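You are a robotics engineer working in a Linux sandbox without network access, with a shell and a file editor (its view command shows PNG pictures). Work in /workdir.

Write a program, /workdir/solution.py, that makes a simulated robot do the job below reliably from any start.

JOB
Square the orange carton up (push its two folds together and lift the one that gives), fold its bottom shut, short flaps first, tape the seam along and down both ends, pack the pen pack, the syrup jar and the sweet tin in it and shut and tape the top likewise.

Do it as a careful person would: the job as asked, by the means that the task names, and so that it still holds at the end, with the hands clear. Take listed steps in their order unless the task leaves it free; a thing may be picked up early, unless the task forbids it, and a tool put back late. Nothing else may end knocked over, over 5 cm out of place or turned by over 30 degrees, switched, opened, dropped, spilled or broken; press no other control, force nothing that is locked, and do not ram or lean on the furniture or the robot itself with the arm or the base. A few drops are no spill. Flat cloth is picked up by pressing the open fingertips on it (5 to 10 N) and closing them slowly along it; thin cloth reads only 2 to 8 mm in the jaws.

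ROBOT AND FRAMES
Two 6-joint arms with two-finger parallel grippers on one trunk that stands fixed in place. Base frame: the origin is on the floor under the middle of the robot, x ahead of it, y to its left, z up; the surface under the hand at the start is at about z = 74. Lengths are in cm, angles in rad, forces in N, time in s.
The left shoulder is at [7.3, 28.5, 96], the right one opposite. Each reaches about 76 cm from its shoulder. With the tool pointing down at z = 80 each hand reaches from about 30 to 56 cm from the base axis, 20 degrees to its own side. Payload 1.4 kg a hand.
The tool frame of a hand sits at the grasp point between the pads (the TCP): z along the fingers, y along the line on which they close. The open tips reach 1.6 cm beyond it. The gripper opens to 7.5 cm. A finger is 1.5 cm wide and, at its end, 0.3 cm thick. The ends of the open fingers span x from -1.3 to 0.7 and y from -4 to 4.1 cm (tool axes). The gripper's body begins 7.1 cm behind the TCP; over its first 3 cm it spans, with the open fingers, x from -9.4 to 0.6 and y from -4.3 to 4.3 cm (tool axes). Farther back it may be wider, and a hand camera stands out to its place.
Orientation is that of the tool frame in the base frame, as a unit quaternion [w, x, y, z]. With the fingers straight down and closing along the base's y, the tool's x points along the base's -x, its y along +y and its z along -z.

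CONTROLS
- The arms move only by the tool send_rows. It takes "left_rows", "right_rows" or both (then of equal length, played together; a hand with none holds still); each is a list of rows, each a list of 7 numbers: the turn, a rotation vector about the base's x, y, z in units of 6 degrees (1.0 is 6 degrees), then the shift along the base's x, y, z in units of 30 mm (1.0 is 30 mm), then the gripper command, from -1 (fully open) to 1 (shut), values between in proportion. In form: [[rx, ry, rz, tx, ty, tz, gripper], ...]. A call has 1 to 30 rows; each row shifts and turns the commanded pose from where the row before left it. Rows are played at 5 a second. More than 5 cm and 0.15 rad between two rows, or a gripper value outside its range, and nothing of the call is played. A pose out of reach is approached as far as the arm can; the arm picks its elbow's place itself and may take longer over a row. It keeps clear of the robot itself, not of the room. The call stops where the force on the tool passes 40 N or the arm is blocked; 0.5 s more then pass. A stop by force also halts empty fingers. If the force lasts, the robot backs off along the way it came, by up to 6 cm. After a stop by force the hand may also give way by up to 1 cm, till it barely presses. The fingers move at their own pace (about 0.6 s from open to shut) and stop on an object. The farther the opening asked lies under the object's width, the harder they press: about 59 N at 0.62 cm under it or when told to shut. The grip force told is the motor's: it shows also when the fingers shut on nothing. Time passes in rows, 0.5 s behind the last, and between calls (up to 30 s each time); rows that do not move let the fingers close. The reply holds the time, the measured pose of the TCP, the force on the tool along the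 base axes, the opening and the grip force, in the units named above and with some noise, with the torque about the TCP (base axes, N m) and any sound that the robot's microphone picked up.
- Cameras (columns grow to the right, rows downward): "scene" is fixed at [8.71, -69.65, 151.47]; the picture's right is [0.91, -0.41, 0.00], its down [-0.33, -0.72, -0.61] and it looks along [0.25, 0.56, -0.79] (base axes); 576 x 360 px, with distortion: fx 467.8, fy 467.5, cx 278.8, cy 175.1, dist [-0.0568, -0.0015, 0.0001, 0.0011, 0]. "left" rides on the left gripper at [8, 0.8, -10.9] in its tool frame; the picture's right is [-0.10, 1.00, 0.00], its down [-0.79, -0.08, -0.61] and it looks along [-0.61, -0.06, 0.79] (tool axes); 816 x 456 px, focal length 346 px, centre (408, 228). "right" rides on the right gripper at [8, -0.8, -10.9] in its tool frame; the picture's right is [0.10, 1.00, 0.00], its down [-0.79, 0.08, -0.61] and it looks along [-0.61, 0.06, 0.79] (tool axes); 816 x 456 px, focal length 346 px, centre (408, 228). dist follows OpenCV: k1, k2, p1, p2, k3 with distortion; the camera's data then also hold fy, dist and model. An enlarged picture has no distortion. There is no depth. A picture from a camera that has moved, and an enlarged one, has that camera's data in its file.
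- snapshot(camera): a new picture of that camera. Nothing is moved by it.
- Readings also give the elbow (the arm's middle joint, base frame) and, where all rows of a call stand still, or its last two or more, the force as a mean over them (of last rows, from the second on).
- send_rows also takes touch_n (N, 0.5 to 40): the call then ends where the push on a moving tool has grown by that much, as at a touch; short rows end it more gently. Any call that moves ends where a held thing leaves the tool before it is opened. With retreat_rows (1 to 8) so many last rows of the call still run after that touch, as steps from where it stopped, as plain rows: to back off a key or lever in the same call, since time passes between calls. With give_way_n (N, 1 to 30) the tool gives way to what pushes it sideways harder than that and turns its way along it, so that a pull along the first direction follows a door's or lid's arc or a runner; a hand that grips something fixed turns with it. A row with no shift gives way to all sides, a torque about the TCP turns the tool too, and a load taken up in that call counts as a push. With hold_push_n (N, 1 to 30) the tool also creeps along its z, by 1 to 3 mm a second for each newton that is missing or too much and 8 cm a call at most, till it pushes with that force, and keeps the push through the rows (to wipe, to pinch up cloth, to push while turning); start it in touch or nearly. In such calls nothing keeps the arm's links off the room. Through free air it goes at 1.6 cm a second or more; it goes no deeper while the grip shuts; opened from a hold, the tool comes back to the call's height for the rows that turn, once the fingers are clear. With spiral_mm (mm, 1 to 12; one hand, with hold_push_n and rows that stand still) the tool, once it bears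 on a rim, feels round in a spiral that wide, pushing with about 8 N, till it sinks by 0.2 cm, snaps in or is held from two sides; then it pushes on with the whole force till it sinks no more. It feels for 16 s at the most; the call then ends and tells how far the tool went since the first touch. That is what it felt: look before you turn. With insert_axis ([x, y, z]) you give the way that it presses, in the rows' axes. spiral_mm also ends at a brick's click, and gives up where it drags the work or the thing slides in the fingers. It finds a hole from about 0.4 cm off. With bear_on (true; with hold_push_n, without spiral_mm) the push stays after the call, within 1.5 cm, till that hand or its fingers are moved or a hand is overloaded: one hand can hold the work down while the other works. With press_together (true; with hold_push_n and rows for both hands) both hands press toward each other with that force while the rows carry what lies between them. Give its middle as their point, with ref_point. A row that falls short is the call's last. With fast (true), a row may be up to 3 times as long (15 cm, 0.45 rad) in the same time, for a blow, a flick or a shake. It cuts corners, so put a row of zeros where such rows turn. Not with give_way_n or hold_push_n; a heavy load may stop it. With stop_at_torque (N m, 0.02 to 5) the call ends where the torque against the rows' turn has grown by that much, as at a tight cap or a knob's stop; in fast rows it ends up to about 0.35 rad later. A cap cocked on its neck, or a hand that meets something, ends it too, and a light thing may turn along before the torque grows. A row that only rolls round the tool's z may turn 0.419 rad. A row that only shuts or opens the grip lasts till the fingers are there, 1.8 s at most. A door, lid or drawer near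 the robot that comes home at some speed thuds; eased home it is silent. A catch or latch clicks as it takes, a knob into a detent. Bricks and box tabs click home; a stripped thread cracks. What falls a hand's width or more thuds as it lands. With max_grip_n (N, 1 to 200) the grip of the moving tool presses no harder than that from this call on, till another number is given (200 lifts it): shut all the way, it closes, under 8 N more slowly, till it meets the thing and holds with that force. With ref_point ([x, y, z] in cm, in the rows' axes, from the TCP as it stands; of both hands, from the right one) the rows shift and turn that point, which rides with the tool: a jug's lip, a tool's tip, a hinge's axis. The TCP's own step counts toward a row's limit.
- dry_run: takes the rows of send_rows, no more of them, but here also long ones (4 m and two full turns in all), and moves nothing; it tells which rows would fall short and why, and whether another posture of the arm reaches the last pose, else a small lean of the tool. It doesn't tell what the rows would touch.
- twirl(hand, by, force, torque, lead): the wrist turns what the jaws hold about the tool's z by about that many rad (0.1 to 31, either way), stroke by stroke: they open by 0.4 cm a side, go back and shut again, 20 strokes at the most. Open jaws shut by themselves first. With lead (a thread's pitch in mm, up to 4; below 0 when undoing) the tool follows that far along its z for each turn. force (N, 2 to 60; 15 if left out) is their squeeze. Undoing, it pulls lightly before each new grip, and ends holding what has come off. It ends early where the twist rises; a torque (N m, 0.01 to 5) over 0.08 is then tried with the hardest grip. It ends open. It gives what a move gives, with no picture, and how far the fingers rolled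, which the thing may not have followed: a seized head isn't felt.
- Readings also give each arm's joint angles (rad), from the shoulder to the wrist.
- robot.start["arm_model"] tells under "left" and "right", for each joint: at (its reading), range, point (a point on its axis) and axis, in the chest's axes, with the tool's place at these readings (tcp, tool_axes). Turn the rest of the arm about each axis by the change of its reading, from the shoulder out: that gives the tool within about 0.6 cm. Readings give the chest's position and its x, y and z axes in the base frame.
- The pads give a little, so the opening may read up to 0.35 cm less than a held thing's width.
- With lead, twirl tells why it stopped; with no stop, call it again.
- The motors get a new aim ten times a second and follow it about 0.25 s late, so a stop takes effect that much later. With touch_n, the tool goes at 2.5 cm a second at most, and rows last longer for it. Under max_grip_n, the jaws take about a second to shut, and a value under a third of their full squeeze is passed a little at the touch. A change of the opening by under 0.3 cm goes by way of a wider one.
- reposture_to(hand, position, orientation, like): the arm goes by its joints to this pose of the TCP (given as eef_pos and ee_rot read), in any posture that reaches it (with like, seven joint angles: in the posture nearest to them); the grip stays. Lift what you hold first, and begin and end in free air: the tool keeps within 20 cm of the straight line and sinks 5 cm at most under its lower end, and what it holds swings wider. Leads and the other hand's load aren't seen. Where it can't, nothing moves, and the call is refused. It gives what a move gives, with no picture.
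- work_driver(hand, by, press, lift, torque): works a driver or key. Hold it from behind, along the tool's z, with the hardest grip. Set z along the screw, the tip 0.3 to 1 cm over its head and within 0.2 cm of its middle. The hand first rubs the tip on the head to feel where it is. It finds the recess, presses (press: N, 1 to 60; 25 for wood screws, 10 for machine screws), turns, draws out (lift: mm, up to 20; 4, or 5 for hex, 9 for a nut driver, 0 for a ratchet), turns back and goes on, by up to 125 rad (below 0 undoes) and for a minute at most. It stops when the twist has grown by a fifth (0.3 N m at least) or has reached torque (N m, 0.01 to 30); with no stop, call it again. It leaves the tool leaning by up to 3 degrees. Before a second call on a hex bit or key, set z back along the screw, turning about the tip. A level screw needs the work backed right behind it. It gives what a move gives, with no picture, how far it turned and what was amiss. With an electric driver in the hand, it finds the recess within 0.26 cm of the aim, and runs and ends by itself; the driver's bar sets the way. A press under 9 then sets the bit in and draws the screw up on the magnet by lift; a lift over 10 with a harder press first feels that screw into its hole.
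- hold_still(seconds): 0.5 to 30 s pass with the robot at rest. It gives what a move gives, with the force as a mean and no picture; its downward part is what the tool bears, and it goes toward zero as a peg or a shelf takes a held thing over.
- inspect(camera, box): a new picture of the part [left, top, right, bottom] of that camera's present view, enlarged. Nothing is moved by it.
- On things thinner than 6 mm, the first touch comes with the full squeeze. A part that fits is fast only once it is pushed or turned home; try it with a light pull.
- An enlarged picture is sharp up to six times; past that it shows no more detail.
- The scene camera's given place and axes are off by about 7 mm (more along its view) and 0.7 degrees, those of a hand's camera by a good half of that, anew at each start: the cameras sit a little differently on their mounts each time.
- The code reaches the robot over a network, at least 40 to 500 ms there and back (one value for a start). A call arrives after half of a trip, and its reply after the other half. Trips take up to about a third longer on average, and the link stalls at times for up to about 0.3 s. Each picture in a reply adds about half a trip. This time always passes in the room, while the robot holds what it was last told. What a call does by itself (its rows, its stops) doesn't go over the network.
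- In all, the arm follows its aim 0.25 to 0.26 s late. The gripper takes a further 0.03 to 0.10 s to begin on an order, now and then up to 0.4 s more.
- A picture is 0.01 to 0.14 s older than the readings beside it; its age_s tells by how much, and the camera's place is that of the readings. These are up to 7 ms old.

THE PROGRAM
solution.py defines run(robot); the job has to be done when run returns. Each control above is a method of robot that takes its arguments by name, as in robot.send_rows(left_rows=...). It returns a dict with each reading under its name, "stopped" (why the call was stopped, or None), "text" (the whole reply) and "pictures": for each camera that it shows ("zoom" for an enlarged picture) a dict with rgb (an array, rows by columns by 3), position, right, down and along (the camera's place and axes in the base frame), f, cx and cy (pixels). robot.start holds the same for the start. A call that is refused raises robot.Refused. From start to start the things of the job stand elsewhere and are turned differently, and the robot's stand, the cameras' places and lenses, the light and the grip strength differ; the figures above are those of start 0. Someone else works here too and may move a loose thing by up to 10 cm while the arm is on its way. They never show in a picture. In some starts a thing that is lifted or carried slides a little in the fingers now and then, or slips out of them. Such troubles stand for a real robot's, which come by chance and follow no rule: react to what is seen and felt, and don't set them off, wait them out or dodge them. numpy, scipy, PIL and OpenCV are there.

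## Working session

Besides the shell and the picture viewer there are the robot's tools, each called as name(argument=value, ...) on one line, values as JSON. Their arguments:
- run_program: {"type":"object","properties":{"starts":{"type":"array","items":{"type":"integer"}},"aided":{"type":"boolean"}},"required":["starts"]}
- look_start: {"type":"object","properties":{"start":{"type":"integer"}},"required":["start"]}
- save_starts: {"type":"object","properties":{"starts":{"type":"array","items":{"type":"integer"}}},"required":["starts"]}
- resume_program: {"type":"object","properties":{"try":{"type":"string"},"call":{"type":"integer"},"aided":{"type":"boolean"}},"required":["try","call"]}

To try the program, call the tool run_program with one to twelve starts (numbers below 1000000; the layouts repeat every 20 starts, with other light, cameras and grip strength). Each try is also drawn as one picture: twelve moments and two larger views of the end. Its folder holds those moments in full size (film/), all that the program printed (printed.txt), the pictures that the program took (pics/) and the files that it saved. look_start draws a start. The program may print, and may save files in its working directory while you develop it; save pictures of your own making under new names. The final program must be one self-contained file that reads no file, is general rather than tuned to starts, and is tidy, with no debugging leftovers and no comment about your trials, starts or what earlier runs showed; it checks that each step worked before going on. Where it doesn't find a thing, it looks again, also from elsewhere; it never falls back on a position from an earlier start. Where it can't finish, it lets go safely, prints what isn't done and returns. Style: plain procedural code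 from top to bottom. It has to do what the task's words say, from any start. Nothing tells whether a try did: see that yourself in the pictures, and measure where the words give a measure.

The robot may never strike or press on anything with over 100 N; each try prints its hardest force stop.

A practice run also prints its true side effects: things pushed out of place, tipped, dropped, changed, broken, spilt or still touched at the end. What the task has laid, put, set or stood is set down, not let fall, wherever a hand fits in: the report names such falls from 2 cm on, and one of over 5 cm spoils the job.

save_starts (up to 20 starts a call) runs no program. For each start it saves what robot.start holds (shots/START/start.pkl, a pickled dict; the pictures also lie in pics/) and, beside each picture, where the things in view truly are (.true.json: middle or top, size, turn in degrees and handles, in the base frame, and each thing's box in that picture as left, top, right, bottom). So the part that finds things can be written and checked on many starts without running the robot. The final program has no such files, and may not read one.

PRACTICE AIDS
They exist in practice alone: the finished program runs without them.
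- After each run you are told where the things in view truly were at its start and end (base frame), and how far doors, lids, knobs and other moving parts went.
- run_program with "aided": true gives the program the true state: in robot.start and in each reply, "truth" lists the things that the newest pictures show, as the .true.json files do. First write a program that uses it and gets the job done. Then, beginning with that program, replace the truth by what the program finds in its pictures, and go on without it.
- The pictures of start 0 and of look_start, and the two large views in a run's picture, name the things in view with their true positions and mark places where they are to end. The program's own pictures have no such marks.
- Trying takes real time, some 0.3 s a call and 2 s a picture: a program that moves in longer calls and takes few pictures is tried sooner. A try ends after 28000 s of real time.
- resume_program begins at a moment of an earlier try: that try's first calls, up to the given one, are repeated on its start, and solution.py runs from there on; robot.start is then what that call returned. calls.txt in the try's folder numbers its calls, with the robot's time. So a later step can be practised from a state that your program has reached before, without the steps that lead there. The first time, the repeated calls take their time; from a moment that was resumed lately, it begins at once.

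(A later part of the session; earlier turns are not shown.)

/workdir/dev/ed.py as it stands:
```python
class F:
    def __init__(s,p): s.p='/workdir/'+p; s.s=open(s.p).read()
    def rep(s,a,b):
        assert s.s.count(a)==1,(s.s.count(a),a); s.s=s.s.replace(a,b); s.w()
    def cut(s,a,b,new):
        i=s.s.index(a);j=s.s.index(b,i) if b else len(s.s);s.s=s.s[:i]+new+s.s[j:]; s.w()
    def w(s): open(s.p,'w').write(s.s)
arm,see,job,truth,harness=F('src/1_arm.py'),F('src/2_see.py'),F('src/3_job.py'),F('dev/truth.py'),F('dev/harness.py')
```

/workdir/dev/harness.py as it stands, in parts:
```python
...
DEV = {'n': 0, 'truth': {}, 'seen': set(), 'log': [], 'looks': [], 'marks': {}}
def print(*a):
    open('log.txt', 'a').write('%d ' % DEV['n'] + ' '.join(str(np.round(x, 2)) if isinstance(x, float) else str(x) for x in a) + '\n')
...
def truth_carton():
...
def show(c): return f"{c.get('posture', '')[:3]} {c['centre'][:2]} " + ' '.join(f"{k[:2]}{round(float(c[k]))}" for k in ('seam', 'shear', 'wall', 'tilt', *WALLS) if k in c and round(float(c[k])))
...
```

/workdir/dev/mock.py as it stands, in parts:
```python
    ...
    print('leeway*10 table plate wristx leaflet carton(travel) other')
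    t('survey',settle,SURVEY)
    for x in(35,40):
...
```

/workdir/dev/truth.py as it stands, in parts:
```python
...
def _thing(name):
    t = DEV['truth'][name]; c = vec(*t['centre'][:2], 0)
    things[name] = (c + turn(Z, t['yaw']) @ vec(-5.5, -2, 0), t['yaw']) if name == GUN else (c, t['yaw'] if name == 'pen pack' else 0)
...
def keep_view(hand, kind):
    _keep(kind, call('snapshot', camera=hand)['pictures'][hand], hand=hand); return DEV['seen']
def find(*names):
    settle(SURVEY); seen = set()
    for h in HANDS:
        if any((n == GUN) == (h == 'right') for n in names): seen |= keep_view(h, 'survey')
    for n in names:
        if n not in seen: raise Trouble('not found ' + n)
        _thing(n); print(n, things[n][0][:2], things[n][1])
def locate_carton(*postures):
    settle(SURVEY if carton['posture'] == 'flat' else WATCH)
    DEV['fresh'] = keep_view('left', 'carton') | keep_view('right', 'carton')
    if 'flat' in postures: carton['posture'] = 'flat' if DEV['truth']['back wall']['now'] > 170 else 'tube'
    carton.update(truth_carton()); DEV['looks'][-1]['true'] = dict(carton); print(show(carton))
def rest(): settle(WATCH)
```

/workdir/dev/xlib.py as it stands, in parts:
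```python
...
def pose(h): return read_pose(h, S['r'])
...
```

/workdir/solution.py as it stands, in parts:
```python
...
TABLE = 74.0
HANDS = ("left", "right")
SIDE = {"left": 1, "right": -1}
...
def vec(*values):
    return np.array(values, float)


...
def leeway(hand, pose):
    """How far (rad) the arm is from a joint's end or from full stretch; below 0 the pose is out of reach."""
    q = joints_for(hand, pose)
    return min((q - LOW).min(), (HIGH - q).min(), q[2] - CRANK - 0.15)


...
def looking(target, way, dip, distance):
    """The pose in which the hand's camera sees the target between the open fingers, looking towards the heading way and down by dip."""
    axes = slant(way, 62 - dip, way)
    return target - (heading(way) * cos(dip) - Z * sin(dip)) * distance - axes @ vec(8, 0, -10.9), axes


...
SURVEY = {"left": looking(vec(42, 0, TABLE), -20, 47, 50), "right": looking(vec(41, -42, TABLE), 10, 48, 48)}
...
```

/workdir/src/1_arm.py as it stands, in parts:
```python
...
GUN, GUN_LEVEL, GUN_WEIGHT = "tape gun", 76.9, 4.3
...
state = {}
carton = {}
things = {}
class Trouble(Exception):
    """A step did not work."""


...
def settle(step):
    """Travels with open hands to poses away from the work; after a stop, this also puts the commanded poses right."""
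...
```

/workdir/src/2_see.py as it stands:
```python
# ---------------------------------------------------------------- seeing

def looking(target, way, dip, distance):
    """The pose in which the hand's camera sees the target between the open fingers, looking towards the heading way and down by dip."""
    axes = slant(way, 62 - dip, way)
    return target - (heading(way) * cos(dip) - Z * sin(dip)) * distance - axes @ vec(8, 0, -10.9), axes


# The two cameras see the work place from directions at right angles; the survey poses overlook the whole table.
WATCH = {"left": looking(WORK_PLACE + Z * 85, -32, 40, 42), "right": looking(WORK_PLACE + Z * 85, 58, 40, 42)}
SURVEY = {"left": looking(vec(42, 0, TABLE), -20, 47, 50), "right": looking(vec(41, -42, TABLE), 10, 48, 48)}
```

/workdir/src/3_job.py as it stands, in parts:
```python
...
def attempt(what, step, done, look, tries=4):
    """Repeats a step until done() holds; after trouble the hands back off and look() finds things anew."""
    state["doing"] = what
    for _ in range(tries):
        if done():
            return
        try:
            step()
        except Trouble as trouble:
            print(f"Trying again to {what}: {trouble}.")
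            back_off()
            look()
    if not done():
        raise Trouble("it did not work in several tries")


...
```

View /workdir/v/a.png

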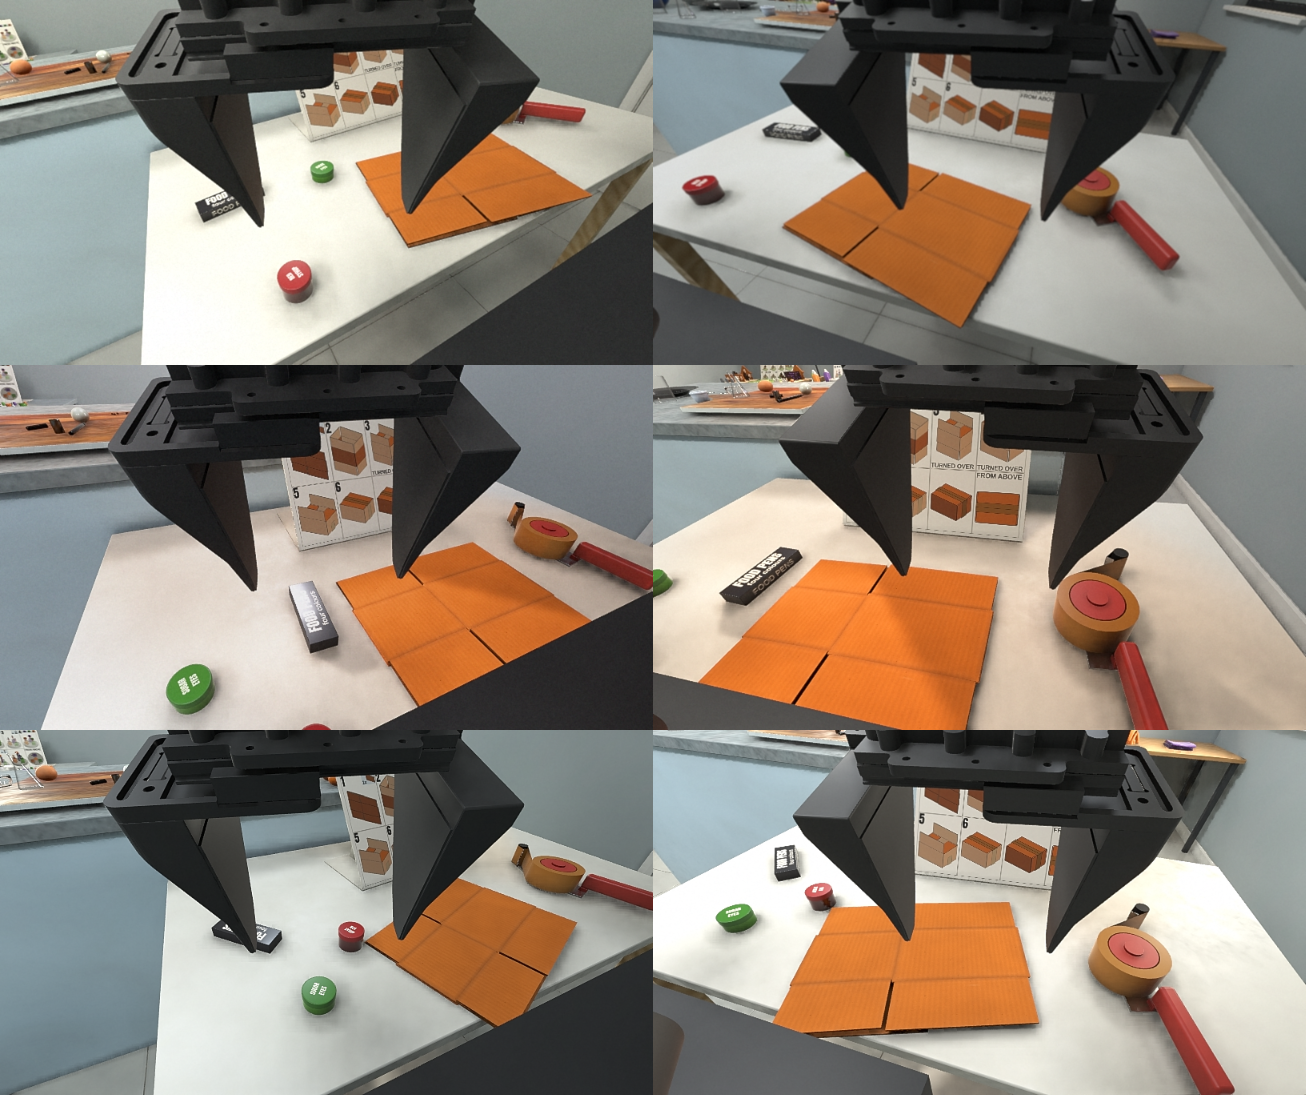

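```bash
cd /workdir && cat > /tmp/a.py <<'E'
import pickle,cv2,numpy as np,glob
out=[]
for h in ('left','right'):
    acc=0;n=0
    for s in range(40):
        d=pickle.load(open(f'shots/{s}/start.pkl','rb'));g=d['pictures'][h]['rgb'].max(2)
        acc=acc+(g<95);n+=1
    out.append(acc/n)
a=out[0];b=out[1][:,::-1]
for m in (a,b):
    c=max(cv2.findContours((m>0.6).astype('u1'),0,1)[0],key=len);print(cv2.approxPolyDP(c,4,True)[:,0].tolist())
np.save('/tmp/fm.npy',np.array(out))
cv2.imwrite('v/a.png',(np.dstack([a,b,b])*255).astype('u1'))
print([ (round(d['pictures'][h]['f']),d['pictures'][h]['cx'],d['pictures'][h]['cy'],d['pictures'][h].get('dist')) for s in range(0,40,5) for d in [pickle.load(open(f'shots/{s}/start.pkl','rb'))]],d['pictures'][h].keys())
E
python3 /tmp/a.py
```

```text
[[677, 353], [625, 287], [541, 223], [505, 186], [499, 208], [520, 340], [516, 352], [434, 358], [422, 371], [420, 392], [411, 399], [329, 406], [321, 393], [324, 217], [313, 201], [281, 241], [164, 358], [193, 383], [214, 386], [224, 408], [236, 397], [248, 406], [243, 418], [248, 431], [238, 455], [606, 455], [596, 445], [615, 434], [616, 421], [604, 418], [609, 416], [604, 411], [607, 405], [600, 404], [602, 396], [595, 399], [597, 389], [589, 386], [595, 371], [584, 366], [671, 359]]
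[[677, 371], [674, 349], [642, 303], [591, 257], [534, 217], [506, 188], [500, 195], [518, 334], [506, 355], [439, 358], [423, 366], [411, 399], [331, 407], [321, 389], [324, 249], [317, 199], [173, 348], [174, 358], [235, 365], [247, 380], [253, 403], [246, 442], [253, 446], [246, 451], [253, 455], [622, 455], [638, 451], [636, 437], [647, 421], [655, 430], [661, 399]]
[(346, 408.0, 228.0, None), (346, 408.0, 228.0, None), (346, 408.0, 228.0, None), (346, 408.0, 228.0, None), (346, 408.0, 228.0, None), (346, 408.0, 228.0, None), (346, 408.0, 228.0, None), (346, 408.0, 228.0, None)] dict_keys(['position', 'right', 'down', 'along', 'f', 'cx', 'cy', 'age_s', 'rgb'])
```

View /workdir/v/a.png

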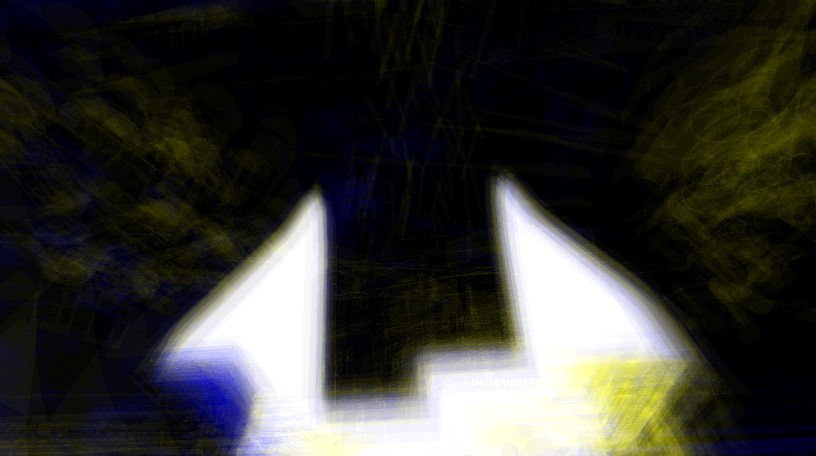

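```bash
cd /workdir && echo "def experiment(): steps(0,4)" | ./mk; cat > /tmp/a.py <<'E'
import sys;sys.path.insert(0,'/workdir')
from solution import *
import builtins;print=builtins.print
P=np.array([(135,370),(312,175),(325,175),(338,215),(338,345),(505,345),(484,185),(500,160),(545,205),(655,295),(715,370),(715,456),(135,456)])
m=np.ones((456,816),'u1');cv2.fillPoly(m,[P],0);m[[0,-1]]=0;m[:,[0,-1]]=0
D={'left':cv2.distanceTransform(m,2,3)};D['right']=D['left'][:,::-1]
def vis(h,pose,pts,r):
    s=SIDE[h];C=np.array([[-.1*s,1,0],[-.79,-.08*s,-.61],[-.61,-.06*s,.79]])@pose[1].T;c=pose[0]+pose[1]@vec(8,.8*s,-10.9)
    q=(pts-c)@C.T;u=np.clip(q[:,:2]/q[:,2:]*346+[408,228],0,[815,455]).astype(int)
    return (D[h][u[:,1],u[:,0]]>r*346/q[:,2])&(np.linalg.norm((pts-c)[:,:2],axis=1)<1.5*(c[2]-76))
G={'left':np.array([(x,y,76) for x in range(18,67,2) for y in range(-10,35,2)],float),'right':np.array([(x,y,77) for x in range(24,62,2) for y in range(-76,-38,2)],float)}
for h in HANDS:
    C=[]
    for x,y,w,dip,d in itertools.product(range(26,66,4),range(-4,30,6) if h=='left' else range(-70,-36,6),range(-40,31,10),(47,55,62,70),(36,42,48,54)):
        p=looking(vec(x,y,TABLE),w,dip,d)
        if leeway(h,p)>.15 and p[0][2]>97 and p[0][0]<46 and p[0][0]>18: C.append(((x,y,w,dip,d),vis(h,p,G[h],3.5),p))
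    V=np.array([c[1] for c in C]);base=vis(h,SURVEY[h],G[h],3.5);print(h,len(C),base.mean())
    cur=np.zeros(V.shape[1],bool)
    sel=[]
    for k in range(3):
        i=(V|cur).mean(1).argmax();cur|=V[i];sel.append(i);print(C[i][0],C[i][2][0],cur.mean())
    for it in range(6):
        k=it%2+1;o=np.any([V[j] for n,j in enumerate(sel) if n!=k],0);sel[k]=(V|o).mean(1).argmax()
    print([(C[i][0],C[i][2][0]) for i in sel],np.any(V[sel],0).mean())
E
python3 /tmp/a.py
```

```text
left 502 0.5217391304347826
(46, 2, -40, 47, 54) [ 25.9  18.9 105. ] 0.6121739130434782
(42, 8, 10, 55, 42) [27.4  5.4 98.6] 0.8591304347826086
(34, 8, 20, 55, 42) [20.1  2.9 98.6] 0.9652173913043478
[((46, 2, -40, 47, 54), array([ 25.9,  18.9, 105. ])), ((42, 8, 10, 55, 42), array([27.4,  5.4, 98.6])), ((34, 8, 20, 55, 42), array([20.1,  2.9, 98.6]))] 0.9652173913043478
right 420 0.5955678670360111
(42, -70, -40, 47, 54) [ 21.9 -53.1 105. ] 0.7091412742382271
(38, -58, -10, 55, 42) [ 23.4 -55.4  98.6] 0.9806094182825484
(34, -58, 10, 55, 42) [ 19.4 -60.6  98.6] 1.0
[((42, -70, -40, 47, 54), array([ 21.9, -53.1, 105. ])), ((38, -58, -10, 55, 42), array([ 23.4, -55.4,  98.6])), ((34, -58, 10, 55, 42), array([ 19.4, -60.6,  98.6]))] 1.0
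```

```bash
cd /workdir && PYTHONPATH=dev python3 - <<'E'
from ed import *
see.cut('SURVEY = ',None,'''SURVEYS = [{"left": looking(vec(46, 2, TABLE), -40, 47, 54), "right": looking(vec(44, -32, TABLE), 25, 47, 52)},
           {"left": looking(vec(42, 8, TABLE), 10, 55, 42), "right": looking(vec(42, -70, TABLE), -40, 47, 54)},
           {"left": looking(vec(34, 8, TABLE), 20, 55, 42), "right": looking(vec(38, -58, TABLE), -10, 55, 42)}]


''')
truth.cut('def find(','def rest','''def find(*names):
    names = set(names)
    for k, poses in enumerate(SURVEYS):
        hands = [h for h in HANDS if any((n == GUN) == (h == 'right') for n in names) or DEV['n'] < 9]
        if not hands: break
        settle({h: poses[h] for h in hands})
        for h in hands:
            for n in keep_view(h, 'survey') & names:
                _thing(n); names.remove(n); print(n[:3], things[n][0][:2], things[n][1])
    if names: raise Trouble(f'not found {names}')
def locate_carton(*postures):
    settle(SURVEYS[0] if carton['posture'] == 'flat' else WATCH)
    DEV['fresh'] = keep_view('left', 'carton') | keep_view('right', 'carton')
    if 'flat' in postures: carton['posture'] = 'flat' if DEV['truth']['back wall']['now'] > 170 else 'tube'
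    carton.update(truth_carton()); DEV['looks'][-1]['true'] = dict(carton); print(show(carton))
''')
arm.rep('''    """A step did not work."""
''','''    """A step did not work, and may be tried again."""


class Defeat(Exception):
    """The job cannot be finished."""
''')
job.rep('raise Trouble("it did not work in several tries")','raise Defeat(f"several tries to {what} failed")')
job.rep('''    state["doing"] = what
''','')
E
sed -i 's/settle,SURVEY)/settle,SURVEYS[0])/' dev/mock.py; echo "def experiment(): steps()" | ./mk; python3 dev/mock.py | grep -c TROUBLE
```

```text
0
```

run_program(starts=[0,4,5,6,19,12], aided=true)

```text
start 0: the program ran to its end; ended at 338 s after 160 calls; force stops 0; side effects: none; picture: runs/062_start0/film.png
truly, at the start (base frame, cm): orange carton middle [31.5, -17.5, 74.2], turned -90.0 degrees; pen pack middle [38.4, 0.1, 75.1], turned -3.0 degrees; orange carton inside top [26.5, -17.5, 81.8], turned -90.0 degrees; syrup jar middle [19.3, 6.8, 75.9], turned 12.0 degrees; sweet tin middle [32.1, 18.5, 75.4], turned 17.0 degrees; orange carton back wall middle [31.5, -32.5, 75.1], turned to 178.0 degrees (shut 90.0, open 0.0); orange carton left bottom flap middle [22.5, -14.5, 74.8], turned to 0.0 degrees (shut 90.0, open 0.0); orange carton left wall middle [31.5, -14.5, 74.8], turned to 2.0 degrees (shut 90.0, open 0.0); orange carton back bottom flap middle [22.1, -32.5, 75.1], turned to 0.0 degrees (shut 90.0, open 0.0); orange carton right wall middle [31.5, -35.5, 74.4], turned to 2.0 degrees (shut 90.0, open 0.0); orange carton back top flap middle [40.9, -32.5, 75.1], turned to 0.0 degrees (shut 90.0, open 0.0); orange carton front bottom flap middle [22.1, -17.5, 74.2], turned to 0.0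 degrees (shut 90.0, open 0.0); orange carton front top flap middle [40.9, -17.5, 74.2], turned to 0.0 degrees (shut 90.0, open 0.0); orange carton left top flap middle [40.5, -14.5, 74.8], turned to 0.0 degrees (shut 90.0, open 0.0); orange carton right bottom flap middle [22.5, -35.5, 74.4], turned to -0.0 degrees (shut 90.0, open 0.0); orange carton right top flap middle [40.5, -35.5, 74.4], turned to -0.0 degrees (shut 90.0, open 0.0)
truly, at the end (base frame, cm): orange carton middle [50.8, 5.2, 87.1], turned 155.0 degrees; pen pack middle [46.2, 20.9, 75.1], turned 7.0 degrees; syrup jar middle [55.4, 16.2, 75.9], turned -106.0 degrees; sweet tin middle [29.9, 20.0, 75.4], turned 5.0 degrees; orange carton back bottom flap middle [43.3, -8.1, 96.5], turned to 1.3 degrees (shut 90.0, open 0.0); orange carton right bottom flap middle [37.4, 2.9, 96.1], turned to 1.2 degrees (shut 90.0, open 0.0); orange carton back wall middle [43.2, -8.2, 87.1], turned to 95.1 degrees (shut 90.0, open 0.0); orange carton right wall middle [37.3, 2.9, 87.1], turned to 84.9 degrees (shut 90.0, open 0.0); orange carton left bottom flap middle [55.2, -5.1, 95.7], turned to 26.8 degrees (shut 90.0, open 0.0); orange carton front bottom flap middle [50.8, 5.3, 96.5], turned to -1.5 degrees (shut 90.0, open 0.0); orange carton back top flap middle [43.2, -8.2, 77.8], turned to 0.7 degrees (shut 90.0, open 0.0); orange carton right top flap middle [37.3, 2.9, 78.2], turned to 0.1 degrees (shut 90.0, open 0.0); orange carton left wall middle [56.7, -6.0, 87.1], turned to 84.9 degrees (shut 90.0, open 0.0); orange carton left top flap middle [56.6, -5.9, 78.2], turned to 1.3 degrees (shut 90.0, open 0.0); orange carton front top flap middle [50.7, 5.1, 77.8], turned to 1.4 degrees (shut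 90.0, open 0.0); leaflet middle [67.3, -25.5, 87.3], turned -92.0 degrees
truly, parts that move: orange carton back wall turns from 90 (shut) to 0 (open) degrees: 178 at the start, 51.9 to 178 on the way, 95.1 at the end; orange carton left bottom flap turns from 90 (shut) to 0 (open) degrees: 0 at the start, 0 to 53 on the way, 26.8 at the end; orange carton left wall turns from 90 (shut) to 0 (open) degrees: 2 at the start, 2 to 128.1 on the way, 84.9 at the end; orange carton back bottom flap turns from 90 (shut) to 0 (open) degrees: 0 at the start, -3 to 1.5 on the way, 1.3 at the end; orange carton right wall turns from 90 (shut) to 0 (open) degrees: 2 at the start, 2 to 128.1 on the way, 84.9 at the end; orange carton back top flap turns from 90 (shut) to 0 (open) degrees: 0 at the start, -3.1 to 1.8 on the way, 0.7 at the end; orange carton front bottom flap turns from 90 (shut) to 0 (open) degrees: 0 at the start, -1.6 to 0.7 on the way, -1.5 at the end; orange carton front top flap turns from 90 (shut) to 0 (open) degrees: 0 at the start, 0 to 2.3 on the way, 1.4 at the end

start 4: the program ran to its end; ended at 538 s after 241 calls; force stops 0; side effects: kit eyes is still touched; kit carton is still touched; kit carton right top is still touched; syrup jar was let fall 2 cm into its place; picture: runs/062_start4/film.png
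truly, at the start (base frame, cm): orange carton middle [39.0, -9.3, 74.2], turned -95.0 degrees; pen pack middle [37.7, 11.9, 75.1], turned -137.0 degrees; orange carton inside top [34.1, -8.8, 81.8], turned -95.0 degrees; syrup jar middle [63.6, 18.1, 75.9], turned -62.0 degrees; sweet tin middle [55.0, 23.4, 75.4], turned 67.0 degrees; orange carton left bottom flap middle [30.3, -5.5, 74.8], turned to 0.0 degrees (shut 90.0, open 0.0); orange carton front bottom flap middle [29.7, -8.5, 74.2], turned to 0.0 degrees (shut 90.0, open 0.0); orange carton left wall middle [39.3, -6.2, 74.8], turned to 2.0 degrees (shut 90.0, open 0.0); orange carton back bottom flap middle [28.4, -23.4, 75.1], turned to 0.0 degrees (shut 90.0, open 0.0); orange carton right bottom flap middle [28.6, -26.4, 74.4], turned to -0.0 degrees (shut 90.0, open 0.0); orange carton back wall middle [37.8, -24.2, 75.1], turned to 178.0 degrees (shut 90.0, open 0.0); orange carton left top flap middle [48.2, -7.0, 74.8], turned to 0.0 degrees (shut 90.0, open 0.0); orange carton right wall middle [37.5, -27.2, 74.4], turned to 2.0 degrees (shut 90.0, open 0.0); orange carton front top flap middle [48.4, -10.0, 74.2], turned to 0.0 degrees (shut 90.0, open 0.0); orange carton back top flap middle [47.1, -25.0, 75.1], turned to 0.0 degrees (shut 90.0, open 0.0); orange carton right top flap middle [46.5, -27.9, 74.4], turned to -0.0 degrees (shut 90.0, open 0.0)
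truly, at the end (base frame, cm): orange carton middle [52.1, 30.5, 79.7], turned -7.0 degrees; orange carton inside top [51.2, 22.9, 74.8], turned -7.0 degrees; sweet tin middle [57.6, 24.7, 76.2], turned 84.0 degrees; orange carton front bottom flap middle [51.6, 26.7, 74.2], turned to 90.2 degrees (shut 90.0, open 0.0); orange carton back wall middle [50.9, 15.2, 79.7], turned to 92.6 degrees (shut 90.0, open 0.0); orange carton right top flap middle [62.1, 21.6, 88.7], turned to -0.9 degrees (shut 90.0, open 0.0); orange carton front top flap middle [52.1, 30.6, 89.1], turned to -1.5 degrees (shut 90.0, open 0.0); orange carton back top flap middle [50.9, 15.2, 89.1], turned to 0.6 degrees (shut 90.0, open 0.0); orange carton left wall middle [40.9, 24.1, 79.7], turned to 87.4 degrees (shut 90.0, open 0.0); orange carton left top flap middle [40.8, 24.1, 88.7], turned to -1.3 degrees (shut 90.0, open 0.0); leaflet middle [70.4, -11.5, 87.3], turned -79.0 degrees; red tape gun middle [37.7, -45.4, 76.9], turned 48.0 degrees
truly, parts that move: orange carton left bottom flap turns from 90 (shut) to 0 (open) degrees: 0 at the start, 0 to 172 on the way, 89.9 at the end; orange carton front bottom flap turns from 90 (shut) to 0 (open) degrees: 0 at the start, 0 to 90.4 on the way, 90.2 at the end; orange carton left wall turns from 90 (shut) to 0 (open) degrees: 2 at the start, 2 to 134.6 on the way, 87.4 at the end; orange carton back bottom flap turns from 90 (shut) to 0 (open) degrees: 0 at the start, 0 to 90.4 on the way, 90 at the end; orange carton right bottom flap turns from 90 (shut) to 0 (open) degrees: -0 at the start, -0 to 172 on the way, 89.9 at the end; orange carton back wall turns from 90 (shut) to 0 (open) degrees: 178 at the start, 45.4 to 178 on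 the way, 92.6 at the end; orange carton left top flap turns from 90 (shut) to 0 (open) degrees: 0 at the start, -1.4 to 0.1 on the way, -1.3 at the end; orange carton right wall turns from 90 (shut) to 0 (open) degrees: 2 at the start, 2 to 134.6 on the way, 87.4 at the end

start 5: the program ran to its end; ended at 322 s after 142 calls; force stops 0; side effects: none; picture: runs/062_start5/film.png
truly, at the start (base frame, cm): orange carton middle [48.9, -13.7, 74.2], turned -81.0 degrees; pen pack middle [61.1, 6.4, 75.1], turned -178.0 degrees; orange carton inside top [44.0, -14.5, 81.8], turned -81.0 degrees; syrup jar middle [50.7, 20.3, 75.9], turned 130.0 degrees; sweet tin middle [47.5, 2.7, 75.4], turned -25.0 degrees; orange carton front bottom flap middle [39.7, -15.2, 74.2], turned to 0.0 degrees (shut 90.0, open 0.0); orange carton left bottom flap middle [39.6, -12.2, 74.8], turned to 0.0 degrees (shut 90.0, open 0.0); orange carton back bottom flap middle [42.1, -30.0, 75.1], turned to 0.0 degrees (shut 90.0, open 0.0); orange carton left wall middle [48.5, -10.7, 74.8], turned to 2.0 degrees (shut 90.0, open 0.0); orange carton back wall middle [51.3, -28.5, 75.1], turned to 178.0 degrees (shut 90.0, open 0.0); orange carton right wall middle [51.8, -31.5, 74.4], turned to 2.0 degrees (shut 90.0, open 0.0); orange carton left top flap middle [57.3, -9.3, 74.8], turned to 0.0 degrees (shut 90.0, open 0.0); orange carton front top flap middle [58.2, -12.2, 74.2], turned to 0.0 degrees (shut 90.0, open 0.0); orange carton back top flap middle [60.6, -27.0, 75.1], turned to 0.0 degrees (shut 90.0, open 0.0); red tape gun middle [47.9, -56.4, 76.9], turned -21.0 degrees
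truly, at the end (base frame, cm): orange carton middle [48.2, 5.2, 87.1], turned 165.0 degrees; pen pack middle [36.1, 20.0, 75.1], turned -179.0 degrees; syrup jar middle [50.7, 20.3, 75.9], turned 130.0 degrees; sweet tin middle [57.9, 16.3, 75.4], turned -5.0 degrees; orange carton back bottom flap middle [42.9, -9.2, 96.5], turned to 0.7 degrees (shut 90.0, open 0.0); orange carton right bottom flap middle [35.3, 0.8, 96.1], turned to 0.4 degrees (shut 90.0, open 0.0); orange carton back wall middle [42.9, -9.2, 87.1], turned to 95.1 degrees (shut 90.0, open 0.0); orange carton right wall middle [35.3, 0.8, 87.1], turned to 84.9 degrees (shut 90.0, open 0.0); orange carton front bottom flap middle [48.2, 5.1, 96.5], turned to 1.3 degrees (shut 90.0, open 0.0); orange carton left bottom flap middle [56.0, -4.9, 96.1], turned to -1.5 degrees (shut 90.0, open 0.0); orange carton back top flap middle [42.9, -9.2, 77.8], turned to 0.8 degrees (shut 90.0, open 0.0); orange carton right top flap middle [35.3, 0.9, 78.2], turned to 0.0 degrees (shut 90.0, open 0.0); orange carton left wall middle [55.9, -4.9, 87.1], turned to 84.9 degrees (shut 90.0, open 0.0); orange carton front top flap middle [48.2, 5.2, 77.8], turned to 0.3 degrees (shut 90.0, open 0.0); orange carton left top flap middle [55.9, -4.9, 78.2], turned to 0.0 degrees (shut 90.0, open 0.0)
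truly, parts that move: orange carton front bottom flap turns from 90 (shut) to 0 (open) degrees: 0 at the start, 0 to 1.4 on the way, 1.3 at the end; orange carton left bottom flap turns from 90 (shut) to 0 (open) degrees: 0 at the start, -2.1 to 0.1 on the way, -1.5 at the end; orange carton back bottom flap turns from 90 (shut) to 0 (open) degrees: 0 at the start, 0 to 1.9 on the way, 0.7 at the end; orange carton left wall turns from 90 (shut) to 0 (open) degrees: 2 at the start, 2 to 126.7 on the way, 84.9 at the end; orange carton back wall turns from 90 (shut) to 0 (open) degrees: 178 at the start, 53.3 to 178 on the way, 95.1 at the end; orange carton right wall turns from 90 (shut) to 0 (open) degrees: 2 at the start, 2 to 126.7 on the way, 84.9 at the end; orange carton left top flap turns from 90 (shut) to 0 (open) degrees: 0 at the start, 0 to 0 on the way, 0 at the end; orange carton front top flap turns from 90 (shut) to 0 (open) degrees: 0 at the start, 0 to 1.1 on the way, 0.3 at the end

start 6: the program ran to its end; ended at 995 s after 416 calls; force stops 0; side effects: none; picture: runs/062_start6/film.png
truly, at the start (base frame, cm): pen pack middle [59.3, 13.6, 75.1], turned -83.0 degrees; orange carton inside top [37.9, -21.3, 81.8], turned -102.0 degrees; syrup jar middle [34.2, 9.0, 75.9], turned 12.0 degrees; sweet tin middle [57.2, -6.3, 75.4], turned -74.0 degrees; orange carton left bottom flap middle [34.6, -17.5, 74.8], turned to 0.0 degrees (shut 90.0, open 0.0); orange carton front bottom flap middle [33.6, -20.3, 74.2], turned to 0.0 degrees (shut 90.0, open 0.0); orange carton back bottom flap middle [30.4, -35.0, 75.1], turned to 0.0 degrees (shut 90.0, open 0.0); orange carton left wall middle [43.4, -19.4, 74.8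], turned to 2.0 degrees (shut 90.0, open 0.0); orange carton back wall middle [39.5, -37.0, 75.1], turned to 178.0 degrees (shut 90.0, open 0.0); orange carton right bottom flap middle [30.1, -38.0, 74.4], turned to -0.0 degrees (shut 90.0, open 0.0); orange carton right wall middle [38.9, -39.9, 74.4], turned to 2.0 degrees (shut 90.0, open 0.0); orange carton left top flap middle [52.2, -21.3, 74.8], turned to 0.0 degrees (shut 90.0, open 0.0); orange carton front top flap middle [51.9, -24.4, 74.2], turned to 0.0 degrees (shut 90.0, open 0.0); orange carton back top flap middle [48.7, -39.0, 75.1], turned to 0.0 degrees (shut 90.0, open 0.0); orange carton right top flap middle [47.7, -41.9, 74.4], turned to -0.0 degrees (shut 90.0, open 0.0)
truly, at the end (base frame, cm): orange carton middle [42.5, 7.9, 79.7], turned -31.0 degrees; red tape gun middle [54.2, -61.9, 76.9], turned 37.0 degrees; orange carton left top flap middle [33.1, 4.8, 84.9], turned to 90.5 degrees (shut 90.0, open 0.0); orange carton left wall middle [29.7, 6.6, 79.7], turned to 87.4 degrees (shut 90.0, open 0.0); orange carton front top flap middle [40.6, 4.6, 85.3], turned to 90.3 degrees (shut 90.0, open 0.0); orange carton back top flap middle [37.2, -2.3, 85.3], turned to 90.2 degrees (shut 90.0, open 0.0); orange carton back wall middle [35.2, -5.6, 79.7], turned to 92.6 degrees (shut 90.0, open 0.0); orange carton right top flap middle [44.7, -2.5, 84.8], turned to 91.8 degrees (shut 90.0, open 0.0); orange carton right wall middle [48.1, -4.3, 79.7], turned to 87.4 degrees (shut 90.0, open 0.0)
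truly, parts that move: orange carton left bottom flap turns from 90 (shut) to 0 (open) degrees: 0 at the start, 0 to 172 on the way, 89.7 at the end; orange carton front bottom flap turns from 90 (shut) to 0 (open) degrees: 0 at the start, -1.1 to 90.4 on the way, 90 at the end; orange carton back bottom flap turns from 90 (shut) to 0 (open) degrees: 0 at the start, -0.5 to 90.4 on the way, 90 at the end; orange carton left wall turns from 90 (shut) to 0 (open) degrees: 2 at the start, 2 to 134.4 on the way, 87.4 at the end; orange carton back wall turns from 90 (shut) to 0 (open) degrees: 178 at the start, 45.6 to 178 on the way, 92.6 at the end; orange carton right bottom flap turns from 90 (shut) to 0 (open) degrees: -0 at the start, -0 to 171.8 on the way, 89.7 at the end; orange carton right wall turns from 90 (shut) to 0 (open) degrees: 2 at the start, 2 to 134.4 on the way, 87.4 at the end; orange carton left top flap turns from 90 (shut) to 0 (open) degrees: 0 at the start, -1.5 to 166.9 on the way, 90.5 at the end

start 19: the program ran to its end; ended at 816 s after 338 calls; force stops 0; side effects: none; picture: runs/062_start19/film.png
truly, at the start (base frame, cm): pen pack middle [52.9, 9.7, 75.1], turned 44.0 degrees; orange carton inside top [28.9, -26.3, 81.8], turned -70.0 degrees; syrup jar middle [43.1, -7.9, 75.9], turned -151.0 degrees; sweet tin middle [33.7, 2.4, 75.4], turned -41.0 degrees; orange carton back bottom flap middle [29.7, -41.9, 75.1], turned to 0.0 degrees (shut 90.0, open 0.0); orange carton back wall middle [38.6, -38.7, 75.1], turned to 178.0 degrees (shut 90.0, open 0.0); orange carton front bottom flap middle [24.7, -27.8, 74.2], turned to 0.0 degrees (shut 90.0, open 0.0); orange carton left bottom flap middle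 [24.1, -24.8, 74.8], turned to 0.0 degrees (shut 90.0, open 0.0); orange carton left wall middle [32.5, -21.8, 74.8], turned to 2.0 degrees (shut 90.0, open 0.0); orange carton back top flap middle [47.4, -35.6, 75.1], turned to 0.0 degrees (shut 90.0, open 0.0); orange carton front top flap middle [42.4, -21.4, 74.2], turned to 0.0 degrees (shut 90.0, open 0.0); orange carton left top flap middle [41.0, -18.7, 74.8], turned to 0.0 degrees (shut 90.0, open 0.0); red tape gun middle [40.1, -66.9, 76.9], turned 15.0 degrees; leaflet middle [71.0, -39.1, 87.3], turned -83.0 degrees
truly, at the end (base frame, cm): orange carton middle [43.3, 6.3, 87.1], turned 162.0 degrees; pen pack middle [42.1, 20.3, 75.1], turned -179.0 degrees; syrup jar middle [29.9, 20.3, 75.9], turned -127.0 degrees; sweet tin middle [58.2, 20.4, 75.4], turned -5.0 degrees; orange carton back bottom flap middle [39.8, -5.5, 95.0], turned to 53.3 degrees (shut 90.0, open 0.0); orange carton right bottom flap middle [34.6, 1.1, 92.4], turned to 89.2 degrees (shut 90.0, open 0.0); orange carton back wall middle [38.9, -8.4, 87.1], turned to 89.4 degrees (shut 90.0, open 0.0); orange carton right wall middle [30.9, 2.2, 87.1], turned to 90.6 degrees (shut 90.0, open 0.0); orange carton front bottom flap middle [42.4, 3.4, 95.0], turned to 53.4 degrees (shut 90.0, open 0.0); orange carton left bottom flap middle [47.6, -3.2, 92.1], turned to 93.5 degrees (shut 90.0, open 0.0); orange carton back top flap middle [38.9, -8.3, 77.8], turned to 1.7 degrees (shut 90.0, open 0.0); orange carton right top flap middle [30.9, 2.2, 78.2], turned to 0.1 degrees (shut 90.0, open 0.0); orange carton left wall middle [51.3, -4.3, 87.1], turned to 90.6 degrees (shut 90.0, open 0.0); orange carton front top flap middle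 [43.3, 6.3, 77.8], turned to -0.0 degrees (shut 90.0, open 0.0); orange carton left top flap middle [51.3, -4.3, 78.2], turned to -0.0 degrees (shut 90.0, open 0.0); red tape gun middle [37.6, -45.2, 76.9], turned 51.0 degrees
truly, parts that move: orange carton back bottom flap turns from 90 (shut) to 0 (open) degrees: 0 at the start, -2.5 to 90.5 on the way, 53.3 at the end; orange carton back wall turns from 90 (shut) to 0 (open) degrees: 178 at the start, 51.8 to 178 on the way, 89.4 at the end; orange carton front bottom flap turns from 90 (shut) to 0 (open) degrees: 0 at the start, -1.5 to 90.6 on the way, 53.4 at the end; orange carton left bottom flap turns from 90 (shut) to 0 (open) degrees: 0 at the start, 0 to 172 on the way, 93.5 at the end; orange carton left wall turns from 90 (shut) to 0 (open) degrees: 2 at the start, 2 to 128.2 on the way, 90.6 at the end; orange carton back top flap turns from 90 (shut) to 0 (open) degrees: 0 at the start, -2.5 to 2.1 on the way, 1.7 at the end; orange carton front top flap turns from 90 (shut) to 0 (open) degrees: 0 at the start, -0.5 to 4.9 on the way, -0 at the end; orange carton left top flap turns from 90 (shut) to 0 (open) degrees: 0 at the start, 0 to 0 on the way, -0 at the end

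start 12: the program ran to its end; ended at 830 s after 353 calls; force stops 0; side effects: none; picture: runs/062_start12/film.png
truly, at the start (base frame, cm): orange carton middle [38.5, -15.9, 74.2], turned -87.0 degrees; pen pack middle [54.8, 3.8, 75.1], turned 80.0 degrees; orange carton inside top [33.5, -16.2, 81.8], turned -87.0 degrees; syrup jar middle [29.9, 9.2, 75.9], turned 95.0 degrees; sweet tin middle [37.8, 4.5, 75.4], turned 136.0 degrees; orange carton back wall middle [39.2, -30.9, 75.1], turned to 178.0 degrees (shut 90.0, open 0.0); orange carton back bottom flap middle [29.9, -31.4, 75.1], turned to 0.0 degrees (shut 90.0, open 0.0); orange carton left wall middle [38.3, -12.9, 74.8], turned to 2.0 degrees (shut 90.0, open 0.0); orange carton front bottom flap middle [29.1, -16.4, 74.2], turned to 0.0 degrees (shut 90.0, open 0.0); orange carton left bottom flap middle [29.3, -13.4, 74.8], turned to 0.0 degrees (shut 90.0, open 0.0); orange carton back top flap middle [48.6, -30.4, 75.1], turned to 0.0 degrees (shut 90.0, open 0.0); orange carton front top flap middle [47.8, -15.5, 74.2], turned to 0.0 degrees (shut 90.0, open 0.0); orange carton left top flap middle [47.3, -12.5, 74.8], turned to 0.0 degrees (shut 90.0, open 0.0); leaflet middle [70.6, -27.7, 87.3], turned -91.0 degrees; red tape gun middle [50.9, -60.9, 76.9], turned 3.0 degrees
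truly, at the end (base frame, cm): orange carton middle [42.9, 8.0, 79.7], turned -28.0 degrees; red tape gun middle [50.8, -60.5, 76.9], turned 2.0 degrees; orange carton left top flap middle [33.7, 4.3, 84.9], turned to 90.3 degrees (shut 90.0, open 0.0); orange carton left wall middle [30.2, 5.9, 79.7], turned to 87.4 degrees (shut 90.0, open 0.0); orange carton front top flap middle [41.2, 4.6, 85.3], turned to 90.2 degrees (shut 90.0, open 0.0); orange carton back top flap middle [38.2, -2.6, 85.3], turned to 90.2 degrees (shut 90.0, open 0.0); orange carton back wall middle [36.4, -6.0, 79.7], turned to 92.6 degrees (shut 90.0, open 0.0); leaflet middle [70.6, -27.7, 87.3], turned -91.0 degrees
truly, parts that move: orange carton back wall turns from 90 (shut) to 0 (open) degrees: 178 at the start, 49.2 to 178 on the way, 92.6 at the end; orange carton back bottom flap turns from 90 (shut) to 0 (open) degrees: 0 at the start, -1.5 to 90.4 on the way, 90 at the end; orange carton left wall turns from 90 (shut) to 0 (open) degrees: 2 at the start, 2 to 130.8 on the way, 87.4 at the end; orange carton front bottom flap turns from 90 (shut) to 0 (open) degrees: 0 at the start, 0 to 90.4 on the way, 90 at the end; orange carton left bottom flap turns from 90 (shut) to 0 (open) degrees: 0 at the start, 0 to 172 on the way, 89.7 at the end; orange carton back top flap turns from 90 (shut) to 0 (open) degrees: 0 at the start, 0 to 90.4 on the way, 90.2 at the end; orange carton front top flap turns from 90 (shut) to 0 (open) degrees: 0 at the start, -0.1 to 90.3 on the way, 90.2 at the end; orange carton left top flap turns from 90 (shut) to 0 (open) degrees: 0 at the start, -1.6 to 172 on the way, 90.3 at the end
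```

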